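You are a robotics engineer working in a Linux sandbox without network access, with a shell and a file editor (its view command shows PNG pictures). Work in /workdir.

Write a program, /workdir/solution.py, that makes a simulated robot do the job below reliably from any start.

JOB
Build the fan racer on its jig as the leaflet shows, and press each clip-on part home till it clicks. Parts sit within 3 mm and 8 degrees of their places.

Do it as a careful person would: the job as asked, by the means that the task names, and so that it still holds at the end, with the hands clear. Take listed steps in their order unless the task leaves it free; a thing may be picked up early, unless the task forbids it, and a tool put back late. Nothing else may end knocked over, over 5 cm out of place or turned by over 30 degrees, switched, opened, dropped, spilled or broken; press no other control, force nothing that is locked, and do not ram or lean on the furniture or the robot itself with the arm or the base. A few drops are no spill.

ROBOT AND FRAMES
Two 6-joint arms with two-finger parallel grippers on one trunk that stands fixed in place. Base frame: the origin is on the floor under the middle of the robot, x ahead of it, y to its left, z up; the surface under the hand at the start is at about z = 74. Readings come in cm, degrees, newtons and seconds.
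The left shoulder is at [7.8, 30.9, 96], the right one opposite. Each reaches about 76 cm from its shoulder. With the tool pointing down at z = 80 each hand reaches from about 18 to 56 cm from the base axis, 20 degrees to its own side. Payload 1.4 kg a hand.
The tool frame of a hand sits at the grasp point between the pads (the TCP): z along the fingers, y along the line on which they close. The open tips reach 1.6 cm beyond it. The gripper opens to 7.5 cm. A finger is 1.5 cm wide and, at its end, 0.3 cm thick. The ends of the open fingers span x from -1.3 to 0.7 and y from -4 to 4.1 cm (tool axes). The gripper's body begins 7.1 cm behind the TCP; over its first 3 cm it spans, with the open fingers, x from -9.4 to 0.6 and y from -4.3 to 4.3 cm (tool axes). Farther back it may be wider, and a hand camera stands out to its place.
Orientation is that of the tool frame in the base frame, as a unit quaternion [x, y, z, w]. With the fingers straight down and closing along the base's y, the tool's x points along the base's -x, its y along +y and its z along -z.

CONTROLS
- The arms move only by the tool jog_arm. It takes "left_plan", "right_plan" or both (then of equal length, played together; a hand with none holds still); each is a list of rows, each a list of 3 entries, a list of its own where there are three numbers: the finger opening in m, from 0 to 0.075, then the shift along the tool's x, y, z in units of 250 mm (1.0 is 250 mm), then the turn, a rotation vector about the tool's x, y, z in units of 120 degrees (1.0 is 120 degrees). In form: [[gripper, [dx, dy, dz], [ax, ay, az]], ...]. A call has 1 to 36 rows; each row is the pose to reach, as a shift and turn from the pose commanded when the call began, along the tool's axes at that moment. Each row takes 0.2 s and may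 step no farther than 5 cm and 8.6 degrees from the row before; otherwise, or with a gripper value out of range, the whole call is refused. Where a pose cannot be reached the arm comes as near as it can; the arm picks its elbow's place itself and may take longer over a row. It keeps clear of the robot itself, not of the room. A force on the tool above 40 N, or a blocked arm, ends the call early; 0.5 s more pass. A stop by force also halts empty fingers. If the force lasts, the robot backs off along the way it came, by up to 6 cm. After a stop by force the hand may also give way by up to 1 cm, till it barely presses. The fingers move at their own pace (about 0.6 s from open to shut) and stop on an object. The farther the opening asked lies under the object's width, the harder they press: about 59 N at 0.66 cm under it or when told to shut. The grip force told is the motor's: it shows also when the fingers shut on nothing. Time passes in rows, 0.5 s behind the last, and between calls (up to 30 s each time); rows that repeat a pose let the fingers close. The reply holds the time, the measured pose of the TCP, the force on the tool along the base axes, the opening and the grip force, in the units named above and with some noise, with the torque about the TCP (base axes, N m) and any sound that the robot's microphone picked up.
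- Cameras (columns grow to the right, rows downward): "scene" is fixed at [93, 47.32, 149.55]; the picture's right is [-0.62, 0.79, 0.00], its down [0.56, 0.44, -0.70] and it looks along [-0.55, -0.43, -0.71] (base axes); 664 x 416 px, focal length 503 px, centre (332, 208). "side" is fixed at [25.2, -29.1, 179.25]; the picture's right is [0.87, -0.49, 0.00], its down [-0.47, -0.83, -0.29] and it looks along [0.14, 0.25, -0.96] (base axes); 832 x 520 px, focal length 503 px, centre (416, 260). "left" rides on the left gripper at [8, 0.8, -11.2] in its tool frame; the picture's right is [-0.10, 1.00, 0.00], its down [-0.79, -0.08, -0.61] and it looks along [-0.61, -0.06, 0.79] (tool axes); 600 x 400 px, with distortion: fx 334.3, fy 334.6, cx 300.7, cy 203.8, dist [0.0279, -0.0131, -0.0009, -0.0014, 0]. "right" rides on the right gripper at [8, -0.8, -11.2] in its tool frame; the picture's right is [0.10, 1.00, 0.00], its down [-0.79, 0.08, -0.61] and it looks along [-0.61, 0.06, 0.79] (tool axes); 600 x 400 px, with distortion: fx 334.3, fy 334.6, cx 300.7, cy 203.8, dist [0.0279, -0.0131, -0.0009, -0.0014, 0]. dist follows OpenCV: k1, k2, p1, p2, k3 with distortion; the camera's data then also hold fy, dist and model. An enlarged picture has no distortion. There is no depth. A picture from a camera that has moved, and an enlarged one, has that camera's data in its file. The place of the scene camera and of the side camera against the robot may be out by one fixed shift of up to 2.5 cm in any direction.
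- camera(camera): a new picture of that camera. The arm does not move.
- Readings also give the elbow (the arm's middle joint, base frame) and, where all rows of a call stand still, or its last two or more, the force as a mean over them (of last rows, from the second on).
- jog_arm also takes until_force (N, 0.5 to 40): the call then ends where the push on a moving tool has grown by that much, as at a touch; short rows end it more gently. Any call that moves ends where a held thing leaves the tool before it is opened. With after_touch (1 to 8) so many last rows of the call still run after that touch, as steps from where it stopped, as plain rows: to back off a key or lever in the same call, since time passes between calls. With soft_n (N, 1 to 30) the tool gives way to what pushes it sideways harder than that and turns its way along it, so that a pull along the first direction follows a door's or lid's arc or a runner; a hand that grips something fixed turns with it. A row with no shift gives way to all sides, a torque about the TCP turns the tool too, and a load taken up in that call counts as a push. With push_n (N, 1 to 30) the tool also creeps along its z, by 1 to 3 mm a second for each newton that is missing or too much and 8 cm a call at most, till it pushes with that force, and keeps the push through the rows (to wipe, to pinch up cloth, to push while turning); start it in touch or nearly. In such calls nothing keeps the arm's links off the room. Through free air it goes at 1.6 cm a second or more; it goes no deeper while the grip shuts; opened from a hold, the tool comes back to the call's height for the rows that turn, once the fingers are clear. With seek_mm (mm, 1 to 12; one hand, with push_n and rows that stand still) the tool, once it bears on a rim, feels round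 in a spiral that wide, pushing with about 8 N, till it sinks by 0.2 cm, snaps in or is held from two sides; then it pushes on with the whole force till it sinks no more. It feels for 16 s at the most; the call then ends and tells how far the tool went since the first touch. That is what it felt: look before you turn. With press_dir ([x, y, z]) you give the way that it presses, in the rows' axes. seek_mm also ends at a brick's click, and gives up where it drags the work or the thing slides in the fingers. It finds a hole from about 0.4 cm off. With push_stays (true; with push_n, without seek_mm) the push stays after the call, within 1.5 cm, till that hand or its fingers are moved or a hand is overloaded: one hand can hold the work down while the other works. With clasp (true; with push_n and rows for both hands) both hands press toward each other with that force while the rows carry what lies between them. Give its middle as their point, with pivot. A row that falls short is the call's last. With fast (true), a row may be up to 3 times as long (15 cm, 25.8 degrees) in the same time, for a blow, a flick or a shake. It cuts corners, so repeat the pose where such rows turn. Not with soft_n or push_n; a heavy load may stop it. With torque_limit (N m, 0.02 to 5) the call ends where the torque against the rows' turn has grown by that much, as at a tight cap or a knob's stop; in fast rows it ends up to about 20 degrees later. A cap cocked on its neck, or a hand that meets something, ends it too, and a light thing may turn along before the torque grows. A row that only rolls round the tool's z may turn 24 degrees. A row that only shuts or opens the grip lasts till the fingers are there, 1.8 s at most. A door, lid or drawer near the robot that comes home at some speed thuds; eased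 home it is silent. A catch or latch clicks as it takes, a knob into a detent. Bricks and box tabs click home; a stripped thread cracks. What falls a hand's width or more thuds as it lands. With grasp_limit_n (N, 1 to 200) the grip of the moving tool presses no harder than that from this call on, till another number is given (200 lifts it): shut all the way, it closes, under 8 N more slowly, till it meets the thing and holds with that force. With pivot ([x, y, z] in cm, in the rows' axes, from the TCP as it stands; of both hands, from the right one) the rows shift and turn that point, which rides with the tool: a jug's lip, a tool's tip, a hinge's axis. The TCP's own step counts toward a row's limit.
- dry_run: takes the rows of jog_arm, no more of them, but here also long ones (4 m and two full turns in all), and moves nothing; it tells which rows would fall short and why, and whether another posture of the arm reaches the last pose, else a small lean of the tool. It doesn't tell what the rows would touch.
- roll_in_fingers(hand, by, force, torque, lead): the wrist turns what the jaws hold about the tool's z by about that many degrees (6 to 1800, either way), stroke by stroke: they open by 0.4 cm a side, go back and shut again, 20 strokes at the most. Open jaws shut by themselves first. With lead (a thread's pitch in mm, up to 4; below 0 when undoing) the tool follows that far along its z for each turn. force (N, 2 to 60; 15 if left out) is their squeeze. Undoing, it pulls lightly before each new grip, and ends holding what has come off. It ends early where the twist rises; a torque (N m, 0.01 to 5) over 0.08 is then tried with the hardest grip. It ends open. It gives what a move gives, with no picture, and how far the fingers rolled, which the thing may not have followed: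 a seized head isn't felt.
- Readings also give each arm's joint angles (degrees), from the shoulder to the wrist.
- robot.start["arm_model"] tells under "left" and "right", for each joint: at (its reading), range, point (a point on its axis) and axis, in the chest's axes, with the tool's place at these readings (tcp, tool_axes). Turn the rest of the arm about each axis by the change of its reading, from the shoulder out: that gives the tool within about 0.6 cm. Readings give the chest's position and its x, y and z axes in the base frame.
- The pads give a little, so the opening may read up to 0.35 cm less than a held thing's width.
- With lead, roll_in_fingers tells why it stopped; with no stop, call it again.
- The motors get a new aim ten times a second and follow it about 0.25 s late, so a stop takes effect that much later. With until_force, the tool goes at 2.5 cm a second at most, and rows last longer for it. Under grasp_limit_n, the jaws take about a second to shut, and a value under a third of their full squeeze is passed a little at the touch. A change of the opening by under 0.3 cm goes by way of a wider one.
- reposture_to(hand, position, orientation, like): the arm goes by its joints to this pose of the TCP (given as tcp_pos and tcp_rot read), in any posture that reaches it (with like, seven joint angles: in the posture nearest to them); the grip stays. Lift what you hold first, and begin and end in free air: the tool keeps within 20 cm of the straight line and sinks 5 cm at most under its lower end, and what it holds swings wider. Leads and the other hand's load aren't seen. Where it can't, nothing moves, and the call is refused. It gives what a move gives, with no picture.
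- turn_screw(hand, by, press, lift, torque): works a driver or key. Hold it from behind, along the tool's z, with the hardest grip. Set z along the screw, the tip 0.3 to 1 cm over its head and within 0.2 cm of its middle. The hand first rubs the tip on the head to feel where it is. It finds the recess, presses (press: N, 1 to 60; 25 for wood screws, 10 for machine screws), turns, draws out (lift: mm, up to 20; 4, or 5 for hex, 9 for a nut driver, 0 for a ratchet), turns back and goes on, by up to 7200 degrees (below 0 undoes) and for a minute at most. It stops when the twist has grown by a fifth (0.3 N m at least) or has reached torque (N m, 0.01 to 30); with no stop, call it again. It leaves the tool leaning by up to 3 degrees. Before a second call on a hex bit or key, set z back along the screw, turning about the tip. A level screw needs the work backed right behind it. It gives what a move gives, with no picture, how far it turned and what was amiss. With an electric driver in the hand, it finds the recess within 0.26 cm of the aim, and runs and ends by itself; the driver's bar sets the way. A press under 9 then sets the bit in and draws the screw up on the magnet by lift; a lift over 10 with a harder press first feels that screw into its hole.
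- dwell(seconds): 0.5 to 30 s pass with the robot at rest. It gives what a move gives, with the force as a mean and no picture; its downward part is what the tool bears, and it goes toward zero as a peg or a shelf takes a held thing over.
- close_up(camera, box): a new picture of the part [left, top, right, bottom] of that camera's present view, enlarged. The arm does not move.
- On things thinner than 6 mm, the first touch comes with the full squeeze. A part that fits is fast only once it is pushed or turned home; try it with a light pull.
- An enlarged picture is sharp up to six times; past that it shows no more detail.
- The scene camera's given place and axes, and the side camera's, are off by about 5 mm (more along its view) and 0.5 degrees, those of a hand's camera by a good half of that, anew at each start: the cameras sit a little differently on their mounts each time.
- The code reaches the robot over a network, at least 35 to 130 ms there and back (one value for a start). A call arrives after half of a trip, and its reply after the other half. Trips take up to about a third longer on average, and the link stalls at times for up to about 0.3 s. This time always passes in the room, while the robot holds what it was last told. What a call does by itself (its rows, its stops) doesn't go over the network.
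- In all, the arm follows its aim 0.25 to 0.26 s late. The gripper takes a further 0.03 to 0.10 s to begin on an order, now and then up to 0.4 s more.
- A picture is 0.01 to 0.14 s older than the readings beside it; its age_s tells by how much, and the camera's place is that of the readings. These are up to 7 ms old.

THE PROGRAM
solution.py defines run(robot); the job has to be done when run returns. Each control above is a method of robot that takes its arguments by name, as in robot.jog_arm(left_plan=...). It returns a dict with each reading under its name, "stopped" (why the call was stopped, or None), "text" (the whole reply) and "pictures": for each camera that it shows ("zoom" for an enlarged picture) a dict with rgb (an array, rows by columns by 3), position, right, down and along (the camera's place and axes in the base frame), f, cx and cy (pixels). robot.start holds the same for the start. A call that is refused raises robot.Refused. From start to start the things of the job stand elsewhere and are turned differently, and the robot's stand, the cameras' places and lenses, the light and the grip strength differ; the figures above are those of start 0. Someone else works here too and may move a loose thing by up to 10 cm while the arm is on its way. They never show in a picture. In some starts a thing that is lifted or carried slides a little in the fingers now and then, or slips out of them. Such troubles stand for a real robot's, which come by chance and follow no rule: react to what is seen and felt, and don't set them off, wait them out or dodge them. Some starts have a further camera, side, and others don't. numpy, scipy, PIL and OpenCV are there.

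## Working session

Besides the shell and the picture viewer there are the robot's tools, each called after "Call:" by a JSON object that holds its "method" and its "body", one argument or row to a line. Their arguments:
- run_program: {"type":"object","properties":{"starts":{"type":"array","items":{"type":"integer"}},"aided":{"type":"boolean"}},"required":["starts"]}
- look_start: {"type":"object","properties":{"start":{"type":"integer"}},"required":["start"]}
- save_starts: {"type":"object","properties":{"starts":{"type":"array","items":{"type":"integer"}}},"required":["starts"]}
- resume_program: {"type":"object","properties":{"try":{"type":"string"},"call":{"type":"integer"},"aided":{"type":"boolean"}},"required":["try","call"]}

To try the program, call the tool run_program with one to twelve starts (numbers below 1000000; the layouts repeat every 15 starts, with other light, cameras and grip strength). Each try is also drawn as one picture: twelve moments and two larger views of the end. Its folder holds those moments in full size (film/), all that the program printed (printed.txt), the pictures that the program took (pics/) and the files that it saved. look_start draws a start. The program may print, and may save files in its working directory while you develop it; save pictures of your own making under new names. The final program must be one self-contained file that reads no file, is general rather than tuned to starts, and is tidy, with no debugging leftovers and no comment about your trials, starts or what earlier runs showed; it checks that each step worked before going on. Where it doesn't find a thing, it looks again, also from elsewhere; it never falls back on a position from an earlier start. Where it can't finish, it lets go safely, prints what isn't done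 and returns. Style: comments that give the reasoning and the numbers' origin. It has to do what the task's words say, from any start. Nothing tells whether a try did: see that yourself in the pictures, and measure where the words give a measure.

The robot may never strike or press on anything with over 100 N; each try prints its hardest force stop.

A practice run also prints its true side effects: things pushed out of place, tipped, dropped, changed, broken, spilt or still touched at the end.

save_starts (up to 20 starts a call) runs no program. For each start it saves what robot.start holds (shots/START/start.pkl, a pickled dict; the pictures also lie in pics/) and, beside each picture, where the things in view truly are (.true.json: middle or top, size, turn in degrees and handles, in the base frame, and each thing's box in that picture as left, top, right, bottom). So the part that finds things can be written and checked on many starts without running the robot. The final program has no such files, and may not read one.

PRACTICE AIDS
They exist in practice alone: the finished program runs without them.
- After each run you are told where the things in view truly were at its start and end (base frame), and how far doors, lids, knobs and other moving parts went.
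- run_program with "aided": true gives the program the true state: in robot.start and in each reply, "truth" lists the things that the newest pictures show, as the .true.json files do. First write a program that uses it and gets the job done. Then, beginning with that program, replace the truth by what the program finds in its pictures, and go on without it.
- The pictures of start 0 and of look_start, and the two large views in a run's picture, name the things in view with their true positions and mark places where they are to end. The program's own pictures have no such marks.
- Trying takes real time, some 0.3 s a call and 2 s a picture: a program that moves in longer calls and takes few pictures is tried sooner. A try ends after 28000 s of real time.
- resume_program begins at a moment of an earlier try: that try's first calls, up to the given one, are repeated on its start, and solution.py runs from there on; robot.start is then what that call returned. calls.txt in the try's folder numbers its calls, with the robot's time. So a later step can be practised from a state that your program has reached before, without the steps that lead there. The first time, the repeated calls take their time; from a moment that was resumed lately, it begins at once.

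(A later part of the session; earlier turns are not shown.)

```bash
cd /workdir && cat src/d_arm.py src/e_plan.py
```

```text
# ---------------------------------------------------------------------------------------------
# The arms. Their joints here are: azimuth, shoulder, elbow, wrist pitch, wrist side and roll (degrees).
# ---------------------------------------------------------------------------------------------
# The links' sizes follow from the robot's arm model. The limits keep some degrees from the joints' ends,
# and the elbow away from the stretched arm.
SIDES = dict(left=1, right=-1)
UPPER_ARM, FOREARM, CRANK, WRIST_LINK = 26.4, 25.224, 13.762, 7.4
WRIST_TO_TCP = np.array([4.4, 0, 16.63])
LOWEST, HIGHEST = np.array([-95, -40, 30, -85, -80, -114]), np.array([95, 110, 165, 85, 80, 114])
# Friction: a joint comes to rest this far behind its aim when it has turned down, or up (measured in free air).
LAG = np.array([[-0.22, -1.08, -0.55, -0.45, -0.41, -0.35], [0.25, 0.78, 0.68, 0.45, 0.41, 0.35]])
STIFFNESS = np.array([80, 80, 80, 10, 10, 10])      # N m per radian that a joint is held off its aim
WIDEST = 7.5


def shoulder_of(side):
    return np.array([6.0, 30.0 * SIDES[side], 96.0])


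def forward(side, joints):
    """The tool's pose at some joint angles, and how it turns and shifts per degree of each."""
    azimuth, shoulder, elbow, pitch, lean, roll = np.moveaxis(rad(joints), -1, 0)[..., None]
    out, across = np.cos(azimuth) * EX + np.sin(azimuth) * EY, np.cos(azimuth) * EY - np.sin(azimuth) * EX
    toward = lambda angle: np.sin(angle) * out + np.cos(angle) * EZ
    link = toward(shoulder + elbow + pitch)
    steps = [0 * out + shoulder_of(side), 2 * out, UPPER_ARM * toward(shoulder),
             FOREARM * toward(shoulder + elbow - rad(CRANK)), WRIST_LINK * link, 0 * out]
    hinges = np.cumsum(np.stack(steps, -2), -2)
    z, level = np.cos(lean) * link + np.sin(lean) * across, np.cross(across, link)
    x = np.cos(roll) * level + np.sin(roll) * np.cross(z, level)
    T = np.zeros(x.shape[:-1] + (4, 4)) + np.eye(4)
    T[..., :3, :3] = np.stack([x, np.cross(z, x), z], -1)
    T[..., :3, 3] = hinges[..., 5, :] + T[..., :3, :3] @ WRIST_TO_TCP
    axes = np.stack([0 * out + EZ, across, across, across, -level, z], -2)
    rates = np.concatenate([axes, np.cross(axes, T[..., None, :3, 3] - hinges)], -1)
    return T, rad(np.swapaxes(rates, -1, -2))


def inverse(side, T):
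    """The joint angles for some tool poses; out of reach, the elbow comes out stretched."""
    x, z = T[..., :3, 0], T[..., :3, 2]
    wrist = T[..., :3, 3] - T[..., :3, :3] @ WRIST_TO_TCP - shoulder_of(side)
    out = unit(wrist * (1, 1, 0))
    across = np.cross(EZ, out)
    dot = lambda a, b: (a * b).sum(-1)
    link = unit(z - dot(z, across)[..., None] * across)
    far, high = dot(wrist - WRIST_LINK * link, out) - 2, (wrist - WRIST_LINK * link)[..., 2]
    bend = np.arccos(np.clip((far ** 2 + high ** 2 - UPPER_ARM ** 2 - FOREARM ** 2) / (2 * UPPER_ARM * FOREARM), -1, 1))
    shoulder = np.arctan2(far, high) - np.arctan2(FOREARM * np.sin(bend), UPPER_ARM + FOREARM * np.cos(bend))
    elbow, level = bend + rad(CRANK), np.cross(across, link)
    pitch = np.arctan2(dot(link, out), link[..., 2]) % (2 * np.pi) - shoulder - elbow
    return deg(np.stack([np.arctan2(out[..., 1], out[..., 0]), shoulder, elbow, pitch, np.arcsin(np.clip(dot(z, across), -1, 1)),
                         np.arctan2(dot(x, np.cross(z, level)), dot(x, level))], -1))


def leeway(joints):
    """How many degrees the joint that is nearest to its limit has left."""
    return np.minimum(joints - LOWEST, HIGHEST - joints).min(-1)


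class Flex:
    """How an arm's true pose differs from its readings, learnt by a Kalman filter from its camera.

    Each joint is off by a constant, by its sag, by a gain, by the play in its gears and by a remainder
    that is forgotten as the arm moves on. The robot's place and the tool's mount are a little off too."""

    def __init__(self, side):
        self.side = side
        self.values = np.zeros(42)
        self.values[18:24] = (-0.15, 0, 0, 0, -0.1, -0.1)
        self.rest = np.array([0.1, 0.12, 0.15, 0.2, 0.2, 0.25])
        self.spread = np.diag(np.r_[[2] * 6, 0.01, [0.8] * 4, 0.01, [0.2] * 6, [0.06] * 6, self.rest,
                                    0.003, 0.003, 0.01, 1.5, 1.5, 0.7, [0.005] * 3, [0.3] * 3] ** 2)

    def features(self, joints, slack):
        levers = deg(forward(self.side, joints)[1][..., 5, :]) / (1, 50, 30, 15, 15, 15)
        terms = (1, levers, rad(joints - (0, 30, 90, 45, 0, 0)), slack, 1)
        return np.stack(np.broadcast_arrays(*terms), -2)

    def bend(self, joints, slack=0):
        return (self.features(joints, slack) * self.values[:30].reshape(5, 6)).sum(-2)

    @property
    def play(self):
        return self.values[18:24]

    def mounts(self):
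        return nudged(np.eye(4), self.values[30:36]), nudged(np.eye(4), self.values[36:])

    def tool(self, angles):
        """The tool's true pose at some true joint angles."""
        stand, mount = self.mounts()
        return stand @ forward(self.side, angles)[0] @ mount

    def angles(self, T):
        stand, mount = self.mounts()
        return inverse(self.side, inv(stand) @ T @ inv(mount))

    def slopes(self, joints, slack, point):
        """How a frame that rides on the tool at this point turns and shifts with each of the values."""
        T, rates = forward(self.side, joints + self.bend(joints, slack))
        carried = lambda arm: np.block([[np.eye(3), np.zeros((3, 3))], [-skew(arm), np.eye(3)]])
        arm = T[:3, :3] @ point
        by_joints = np.hstack([rates * row for row in self.features(joints, slack)])
        return carried(arm) @ np.c_[by_joints, carried(T[:3, 3]), np.kron(np.eye(2), T[:3, :3])]

    def forget(self, travel):
        """The remainder is new after some 25 degrees of travel."""
        kept = np.ones(42)
        kept[24:30] = np.exp(-travel / 25)
        self.values *= kept
        self.spread *= np.outer(kept, kept)
        self.spread[24:30, 24:30] += np.diag(self.rest ** 2 * (1 - kept[24:30] ** 2))

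    def unsettle(self, degrees):
        self.spread[24:30, 24:30] += np.diag((self.rest / self.rest[0] * degrees) ** 2)

    def learn(self, slopes, node):
        """Takes in what a fit has made of a node whose prior came from these slopes."""
        expected = slopes @ self.spread @ slopes.T
        gain = self.spread @ slopes.T @ np.linalg.inv(expected)
        self.values += gain @ gap(node.T, node.prior)
        self.spread -= gain @ (expected - node.spread) @ gain.T


class Arm:
    """One arm, steered by its true joint angles: the readings plus what Flex adds to them."""

    def __init__(self, robot, side):
        self.robot, self.side, self.flex = robot, side, Flex(side)
        self.opening, self.slack, self.aim = WIDEST, np.zeros(6), None
        self.joints = inverse(side, self.pose_in(robot.start))
        self.note(robot.start)
        self.eye_read = inv(self.pose_in(robot.start)) @ camera_pose(robot.start["pictures"][side])
        self.eye = self.eye_read.copy()

    def pose_in(self, reply):
        return pose(Rotation.from_quat(reply[f"{self.side}_tcp_rot"]).as_matrix(), reply[f"{self.side}_tcp_pos"])

    def note_pose(self, T):
        joints = inverse(self.side, T)
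        self.slack = np.clip(self.slack + (joints - self.joints) / 0.15, -1, 1)     # the play is about 0.15 degrees each way
        self.flex.forget(norm(joints - self.joints))
        self.joints = joints

    def note(self, reply):
        self.note_pose(self.pose_in(reply))
        self.width, self.force = reply[f"{self.side}_width"], np.array(reply[f"{self.side}_wrist_force"])
        self.reply = reply
        return reply

    @property
    def angles(self):
        return self.joints + self.flex.bend(self.joints, self.slack)

    @property
    def tool(self):
        return self.flex.tool(self.angles)

    def readings_for(self, angles):
        return angles - self.flex.bend(angles - self.flex.bend(angles))

    def regain_aim(self):
        """Rows count from the last aim, which a stop leaves unknown; a move to a given pose sets it anew."""
        self.aim = forward(self.side, self.joints)[0]
        self.note(self.robot.reposture_to(hand=self.side, position=self.aim[:3, 3].tolist(),
                                          orientation=Rotation.from_matrix(self.aim[:3, :3]).as_quat().tolist()))

    def send(self, aims, **options):
        """Plays some aims (poses as the arm reads them), cut into rows that are short enough."""
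        rows, last = [], self.aim
        for aim in aims:
            step = gap(aim, last)
            count = int(max(norm(step[3:]) / 4.8, deg(norm(step[:3])) / 8.3)) + 1
            rows += [nudged(last, step * k / count) for k in range(1, count)] + [aim]
            last = aim
        for first in range(0, len(rows), 36):
            chunk = rows[first:first + 36]
            plan = [[self.opening / 100, (D[:3, 3] / 25).tolist(), (deg(logr(D)) / 120).tolist()] for D in inv(self.aim) @ chunk]
            self.aim = chunk[-1]
            self.note(self.robot.jog_arm(**{f"{self.side}_plan": plan}, **options))
            if self.reply["stopped"]:
                self.aim = None
                break
        return self.reply

    def aims_for(self, way):
        """The aims that take the joints along a way of true angles. A joint that is to move is aimed ahead
        by its friction and play; one that is to stay is aimed at the middle of its dead band."""
        aims, angles, slack = [], self.angles, self.slack
        for goal in way:
            heading = np.sign(goal - angles) * (np.abs(goal - angles) > 0.012)
            angles, slack = np.where(heading, goal, angles), np.where(heading, heading, slack)
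            joints = angles - self.flex.bend(self.readings_for(angles), slack)
            aims.append(joints + LAG.mean(0) + heading * (LAG[1] - LAG[0]) / 2)
        return list(forward(self.side, np.array(aims))[0])

    def follow(self, way, rest=0, **options):
        if self.aim is None:
            self.regain_aim()
        aims = self.aims_for(way)
        return self.send(aims + aims[-1:] * rest, **options)

    def line_to(self, goal, step):
        """The true angles along the straight line to a pose, in steps that shrink toward its end."""
        start = self.tool
        twist = gap(goal, start)
        length, left = max(norm(twist[3:]), deg(norm(twist[:3])) / 3, 1e-6), [0.0]
        while left[0] + 1.5 * min(step, 0.25 + 0.7 * left[0]) < length:
            left.insert(0, left[0] + min(step, 0.25 + 0.7 * left[0]))
        return list(self.flex.angles(np.array([nudged(start, twist * (1 - d / length)) for d in left])))

    def move(self, goal, step=2.5, **options):
        return self.follow(self.line_to(goal, step), **options)

    def settle(self, goal, back, within, point=(0, 0, TIP), tries=6):
        """Comes to a pose from the direction back, till a point on the tool is within so many cm of its
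        place across that direction. The joints stick and slip, so each arrival differs by about a
        millimetre; coming anew leaves them all leaning the way on."""
        lead = np.zeros(3)
        for attempt in range(tries + 1):
            miss = apply(goal, point) - apply(self.tool, point)
            along = miss @ back
            off = norm(miss - along * back)
            if attempt == tries or (off < within * (1 + 0.12 * attempt) and abs(along) < 0.15):
                return off
            lead += miss * (0.4 if attempt else 0)
            self.follow(self.flex.angles(np.array([moved(goal, lead + back * d) for d in (0.5, 0.5, 0.25, 0)])))

    def push(self, force, point, rows=2):
        """Bears on what the hand touches with a force that acts at a point. Each joint is aimed beyond where it
        is by its share of the load; an aim straight beyond the tool would make the soft wrist shove sideways."""
        if self.aim is None:
            self.regain_aim()
        load = np.r_[np.cross(point - self.tool[:3, 3], force), force] / 100
        lean, friction = deg(load @ deg(forward(self.side, self.angles)[1]) / STIFFNESS), (LAG[1] - LAG[0]) / 2
        aim = forward(self.side, self.joints + LAG.mean(0) + lean + np.clip(lean, -friction, friction))[0]
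        return self.send([nudged(self.aim, gap(aim, self.aim) * k / rows) for k in range(1, rows + 1)])

    def grip(self, opening, **options):
        """Sets the fingers and waits for them."""
        self.opening = float(np.clip(opening, 0, WIDEST))
        if self.aim is None:
            self.regain_aim()
        return self.send([self.aim], **options)

# ---------------------------------------------------------------------------------------------
# Planning: where there is room for the gripper, and how a part gets from where it lies to its seat.
# ---------------------------------------------------------------------------------------------
def finger_points():
    """Points on the fingers' edges and outer faces at an opening of 0, and whether each lies on an outer face."""
    points = []
    for depth in (0, 0.25, 0.5, 0.8, 1.1, 1.4, 1.8, 2.2, 2.7, 3.2, 3.8, 4.4, 5.1, 5.8, 6.6):
        back, inner, outer = (np.interp(depth, TIP - FINGER[:, 0], FINGER[:, k]) for k in (1, 2, 3))
        points += [(x, inner, TIP - depth, 0) for x in np.linspace(back, 0.6, 2 if depth else 4)]
        points += [(x, outer, TIP - depth, 1) for x in np.linspace(back, 0.6, 3 if depth else 4)]
    points = np.vstack([np.array(points) * (1, s, 1, 1) for s in BOTH])
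    return points[:, :3], points[:, 3]


def bulk_points():
    """Points on the gripper's body, the wrist behind it, and the camera with its rod."""
    body = [(x, y, z) for x, y, z in product(np.linspace(-9.4, 0.7, 7), np.linspace(-4.8, 4.8, 7), (-6.9, -9, -11))
            if z > -7 or x in (-9.4, 0.7) or abs(y) > 4.7]
    wrist = [(4.5 * np.cos(a) - WRIST_TO_TCP[0], 4.5 * np.sin(a), z) for a in np.arange(10) * np.pi / 5 for z in (-14, -17, -21)]
    camera = [(8.3 + x, y, z - 11.5) for x, z in ((1.5, 0), (0, 1.5), (-1.5, 0), (0, -1.5)) for y in (-1.8, 0, 1.8)]
    return np.array(body + wrist + camera + [(x, 0, -11) for x in (2, 3.5, 5)])


FINGER_POINTS, OUTER = finger_points()
BULK_POINTS = bulk_points()


class Space:
    """The height of all things over the table, kept once for each of some margins around them."""
    CELL, XS, YS = 0.1, np.arange(5, 90, 0.1), np.arange(-66, 66, 0.1)
    MARGINS = np.array([0, 0.1, 0.2, 0.3, 0.5, 0.9, 2.0])

    def __init__(self, solids):
        top = np.full((len(self.XS), len(self.YS)), TABLE_Z, np.float32)
        for shape, T in solids:
            top = np.maximum(top, skyline(shape, T, self.XS, self.YS))
        self.top, layers = top, [top]
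        for last, margin in zip(self.MARGINS, self.MARGINS[1:]):
            size = 2 * round((margin - last) / self.CELL) + 1
            layers.append(cv2.dilate(layers[-1], cv2.getStructuringElement(cv2.MORPH_ELLIPSE, (size, size))) + np.float32(0.6 * (margin - last)))
        self.layers = np.array(layers).reshape(len(layers), -1)

    def cells(self, points):
        rows, columns = (np.clip((points[..., k] - line[0]) / self.CELL + 0.5, 0, len(line) - 1).astype(np.int32)
                         for k, line in enumerate((self.XS, self.YS)))
        return rows * len(self.YS) + columns

    def clearance(self, points, layer):
        """How high the lowest of each set of points is over that layer."""
        return (points[..., 2] - self.layers[layer][self.cells(points)]).min(-1)

    def level(self, points, layers):
        """How many of these layers each set of points is above."""
        cells, left, count = self.cells(points), np.arange(len(points)), np.zeros(len(points), int)
        for layer in layers:
            left = left[(points[left, :, 2] > self.layers[layer][cells[left]]).all(-1)]
            count[left] += 1
        return count


def gripper_points(tools, widths, spare):
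    """The points of the fingers, from where they hold to spare outside that, and of the bulk, at some tool poses."""
    tools = tools.astype(np.float32)
    fingers = np.tile(FINGER_POINTS.astype(np.float32), (len(tools), 1, 1))
    fingers[..., 1] += np.sign(FINGER_POINTS[:, 1]) * (np.reshape(widths, (-1, 1)) / 2 + spare * OUTER)
    return [p @ tools[:, :3, :3].swapaxes(1, 2) + tools[:, None, :3, 3] for p in (fingers, BULK_POINTS.astype(np.float32))]


def stance_costs(arm, space, tools, widths, spare, away):
    """What speaks against each of some tool poses (inf where it can't be taken), and the margin that
    the fingers have there. The tool must also be able to stand off by away (in the world's axes)."""
    costs, room = np.full(len(tools), np.inf), np.zeros(len(tools))
    chosen = np.flatnonzero(tools[:, 2, 2] < 0)
    off = tools[chosen].copy()
    off[:, :3, 3] += np.broadcast_to(away, (len(tools), 3))[chosen]
    joints, joints_off = arm.flex.angles(tools[chosen]), arm.flex.angles(off)
    joints, joints_off = (j - arm.flex.values[:6] for j in (joints, joints_off))
    left = np.minimum(leeway(joints), leeway(joints_off) + 2)
    wrist = tools[chosen, :3, 3] - tools[chosen, :3, :3] @ WRIST_TO_TCP - shoulder_of(arm.side)
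    fine = (left > 2) & (norm(wrist[:, :2], axis=1) > 18)
    chosen, left = chosen[fine], left[fine]
    # A leaning tool gives its camera a grazing view, and the pose may yet have to be corrected by some degrees.
    costs[chosen] = 1.5 * np.exp(-(left - 2) / 5) + 3 * (1 + tools[chosen, 2, 2]) + 4 * np.maximum(-tools[chosen, 2, 0] - 0.5, 0)
    for some in np.array_split(chosen, len(chosen) // 2000 + 1):
        fingers, bulk = gripper_points(tools[some], widths[some], spare)
        level = space.level(fingers, range(5))
        costs[some] += np.array([np.inf, 7, 3.5, 1.5, 0.5, 0])[level] + np.array([np.inf, 4, 1, 0])[space.level(bulk, (4, 5, 6))]
        room[some] = space.MARGINS[level - 1]
    return costs, room


def pinch_grasps(pieces, frame, low, high, slack=0.035):
    """All grasps on the two faces of a part that lie at the heights low and high in some frame: for each
    the tool's pose in the part's frame, the middle of the pads' touch, the width, its weakness and its family."""
    cell, corners = 0.1, apply(frame, pieces.hull)
    us, vs = (np.arange(c.min() - 2.45, c.max() + 2.5, cell) for c in corners.T[:2])
    top, bottom = skyline(pieces, frame, us, vs), -skyline(pieces, np.diag([1, 1, -1, 1]) @ frame, us, vs)
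    faces = ((np.abs(top - high) < slack) & (np.abs(bottom - low) < slack)).astype(np.float32)
    blocked = ((top > high + 0.07) | (bottom < low - 0.07)).astype(np.float32)
    grid = np.stack(np.meshgrid(us, vs, indexing="ij"), -1)
    offsets = np.stack(np.mgrid[-70:71, -70:71], -1) * cell
    total = lambda image, mask: cv2.filter2D(image, -1, mask.astype(np.float32), borderType=cv2.BORDER_CONSTANT)
    found = []
    for angle, flip in product(rad(np.arange(0, 360, 6)), BOTH):
        z = np.array([np.cos(angle), np.sin(angle), 0])
        R = np.array([np.cross(flip * EZ, z), flip * EZ, z]).T
        x, depth = offsets @ R[:2, 0], -offsets @ z[:2]
        outline = lambda grown: (depth > -grown) & (x < 0.6 + grown) & (x > -0.58 - 0.9 * depth - 1.3 * grown)
        pad = (outline(-0.15) & (x > -0.9) & (depth < 2.6))[42:-42, 42:-42]
        count = total(faces, pad)
        good = (count > 3.5) & (total(blocked, outline(0.15)) + total(faces, outline(0) & (depth > 3.2)) < 0.5)
        for step in range(2, 9):
            rows, columns = (step * k for k in np.nonzero(good[::step, ::step]))
            if len(rows) <= 70:
                break
        count = count[rows, columns]
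        u, v, squares = (total(faces * np.float32(g), pad)[rows, columns] / count for g in (grid[..., 0], grid[..., 1], (grid ** 2).sum(-1)))
        # A wide patch of touch keeps the part from turning between the pads, and a large one forgives a miss.
        weakness = 0.6 / np.sqrt(np.maximum(squares - u * u - v * v, 0.004)) + 0.4 / (cell * np.sqrt(count))
        for tip, middle, weak in zip(grid[rows, columns], zip(u, v), weakness):
            tool = pose(R, np.r_[tip, (low + high) / 2] - TIP * z)
            if ((corners - tool[:3, 3]) @ z).min() > -6:        # nothing reaches the gripper's body
                found.append((inv(frame) @ tool, apply(inv(frame), (*middle, (low + high) / 2)), high - low, weak, angle + 7 * flip + 20 * high))
    return found


def propeller_grasps():
    """The propeller has no two faces to pinch. It is held at three points of its rim: one finger on a blade's
    tip, the other across the two other blades, for which the fingers lean till their slanting edges lie nearly flat."""
    found = []
    for way, tilt in product(BOTH, (36, 40, 44)):
        frame = turn(EZ, 8 - 2 * way)       # its x runs from the one finger to the other
        z = np.array([0, way * np.sin(rad(tilt)), -np.cos(rad(tilt))])
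        x = np.array([0, way * np.cos(rad(tilt)), np.sin(rad(tilt))])
        rise = 4.2 * np.tan(rad(48 - tilt))
        heel = min(-0.1, (0.5 if way > 0 else -0.1) - rise)
        corner = np.array([-0.6, 1.98 * way, heel])
        tool = pose(np.array([x, np.cross(z, x), z]).T, corner + 0.58 * x - TIP * z)
        found.append((frame @ tool, np.array([0, 0, 0.5]), 5.5, 2.0, 100 * way + tilt))
    return found


class Grasps:
    """The grasps of one kind of part, as arrays."""

    def __init__(self, kind):
        found = [grasp for pinch in KINDS[kind].pinches for grasp in pinch_grasps(SHAPES[kind], *pinch)] or propeller_grasps()
        self.tool, self.touch, self.width, self.weakness, family = (np.array(column) for column in zip(*found))
        self.family = np.unique(family, return_inverse=True)[1]

    def best(self, costs, count):
        """The cheapest few grasps of each family, i.e. of each way to come at a pair of faces."""
        order = np.lexsort((costs, self.family))
        rank = np.arange(len(order)) - np.searchsorted(self.family[order], self.family[order])
        return order[(rank < count) & np.isfinite(costs[order])]


grasps_of = lru_cache(Grasps)


class Route:
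    """The ways of one part to its seat. Where no grasp suits both the place where it lies and the seat,
    it is set down on the mat in between, turned or righted, and taken anew by either hand."""
    DETOUR = 4.0

    def __init__(self, arms, space, mat, part, seat):
        self.arms, self.space, self.mat, self.part, self.seat = arms, space, mat, part, seat
        self.kind, self.grasps = KINDS[part.kind], grasps_of(part.kind)
        g = self.grasps
        self.taking = {arm: self.stances(arm, part.node.T[None], g.tool, g.width, True)[0][0] + g.weakness for arm in arms}
        self.seating = {arm: self.seat_costs(arm, g.tool, g.width, g.touch) + g.weakness for arm in arms}
        self.few = np.unique(np.concatenate([g.best(g.weakness, 1)] + [g.best(c, 2) for c in (*self.taking.values(), *self.seating.values())]))

    def stances(self, arm, poses, tools, widths, taking):
        """For each pose of the part and each grasp: the cost, the part's best look-alike pose and the fingers' margin."""
        seating = poses.base is self.seat
        alike = poses[:, None] @ (self.kind.spins if seating else self.kind.alike)
        world = (alike[:, :, None] @ tools).reshape(-1, 4, 4)
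        shape = (*alike.shape[:2], len(tools))
        costs, room = (a.reshape(shape) for a in stance_costs(arm, self.space, world, np.broadcast_to(widths, shape).ravel(),
                                                              0.3 if taking else 0.15, -4 * world[:, :3, 2] if taking else 3 * (self.seat[:3, 2] if seating else EZ)))
        best = costs.argmin(1)[:, None]
        return np.take_along_axis(costs, best, 1)[:, 0], best[:, 0], np.take_along_axis(room, best, 1)[:, 0]

    def seat_costs(self, arm, tools, widths, touches):
        """A part that is held off its middle tends to tip as it is pressed."""
        levers = norm(touches[:, :2], axis=1) * (0.6 if len(self.kind.presses) else 0.2)
        return self.stances(arm, self.seat[None], tools, widths, False)[0][0] + levers

    def spots(self):
        """Some well spread places on the mat with room around them, as near as may be to both arms."""
        space, size = self.space, norm(self.part.shape.hull[:, :2], axis=1).max()
        free = cv2.distanceTransform((np.abs(space.top - MAT_Z) < 0.1).astype(np.uint8), cv2.DIST_L2, 5).ravel() * space.CELL
        places = apply(self.mat, [(x, y, 0) for x in np.arange(-12, 13) for y in np.arange(-33, 34)])
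        room = free[space.cells(places)] - size
        merit = np.where(room > 0.8, np.minimum(room, 3.5) - 0.1 * np.abs(places[:, 0] - 40) - 0.05 * np.abs(places[:, 1]), -np.inf)
        found = []
        while len(found) < 6 and np.isfinite(merit.max()):
            found.append(places[merit.argmax()])
            merit[norm(places - found[-1], axis=1) < 7] = -np.inf
        return found

    @cached_property
    def rests(self):
        """Poses to let the part go in, what is risked by that, and the cost of going on from there."""
        poses, risks, corners = [], [], self.part.shape.hull
        leans = [np.eye(4)]
        if self.part.node.T[2, 2] < 0.7:      # it may be let go leaning a little, and then falls upright
            leans += [turn(axis, 13 * s) for axis in (EX, EY) for s in BOTH]
        yaws = turns(EZ, 12)[:max(12 // len(self.kind.alike), 1)]
        for spot, yaw, lean in product(self.spots(), yaws, leans):
            poses.append([shift(*spot) @ yaw @ shift(0, 0, -apply(L, corners)[:, 2].min()) @ L for L in (lean, np.eye(4))])
            risks.append(self.DETOUR + 2 * (lean is not leans[0]))
        (let_go, lying), g = np.reshape(poses, (-1, 2, 4, 4)).swapaxes(0, 1), self.grasps
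        few = (g.tool[self.few], g.width[self.few])
        taking = {arm: self.stances(arm, lying[::len(leans)], *few, True)[0].repeat(len(leans), 0) + g.weakness[self.few] for arm in self.arms}
        putting = {arm: self.stances(arm, let_go, *few, False)[0] for arm in self.arms}
        onward = {arm: self.seating[arm][self.few] for arm in self.arms}
        for _ in range(2):
            values = np.min([(taking[arm] + onward[arm]).min(1) for arm in self.arms], 0) + risks
            onward = {arm: np.minimum(onward[arm], (putting[arm] + values[:, None]).min(0, initial=np.inf)) for arm in self.arms}
        return let_go, values, onward

    def start(self, arms=None):
        """The best way to take the part up: the arm, the grasp's number and the cost of the whole way."""
        totals = {arm: self.taking[arm] + self.seating[arm] for arm in arms or self.arms}
        least = min(self.taking[arm].min() for arm in totals) + min(c.min() for c in self.seating.values())
        if not min(c.min() for c in totals.values()) < least + self.DETOUR + 2:
            for arm, total in totals.items():
                total[self.few] = np.minimum(total[self.few], self.taking[arm][self.few] + self.rests[2][arm])
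        arm = min(totals, key=lambda a: totals[a].min())
        return arm, totals[arm].argmin(), totals[arm].min()

    def goal(self, arm, tool, width, touch, weakness):
        """Where to bring the part when it is held so: its pose there, whether that is the seat, and the fingers' margin."""
        direct = self.seat_costs(arm, tool[None], width, touch[None])[0] + weakness
        poses, seated = self.seat[None], True
        if not direct < min(c.min() for c in self.seating.values()) + self.DETOUR + 3:
            let_go, values, _ = self.rests
            costs = self.stances(arm, let_go, tool[None], width, False)[0][:, 0] + np.minimum(values, 100)
            if costs.min(initial=np.inf) + 1 < direct:
                poses, seated = let_go[[costs.argmin()]], False
        cost, alike, room = (a.item() for a in self.stances(arm, poses, tool[None], width, False))
        return (poses[0] @ (self.kind.spins if seated else self.kind.alike)[alike], seated, room) if np.isfinite(cost) else None
```

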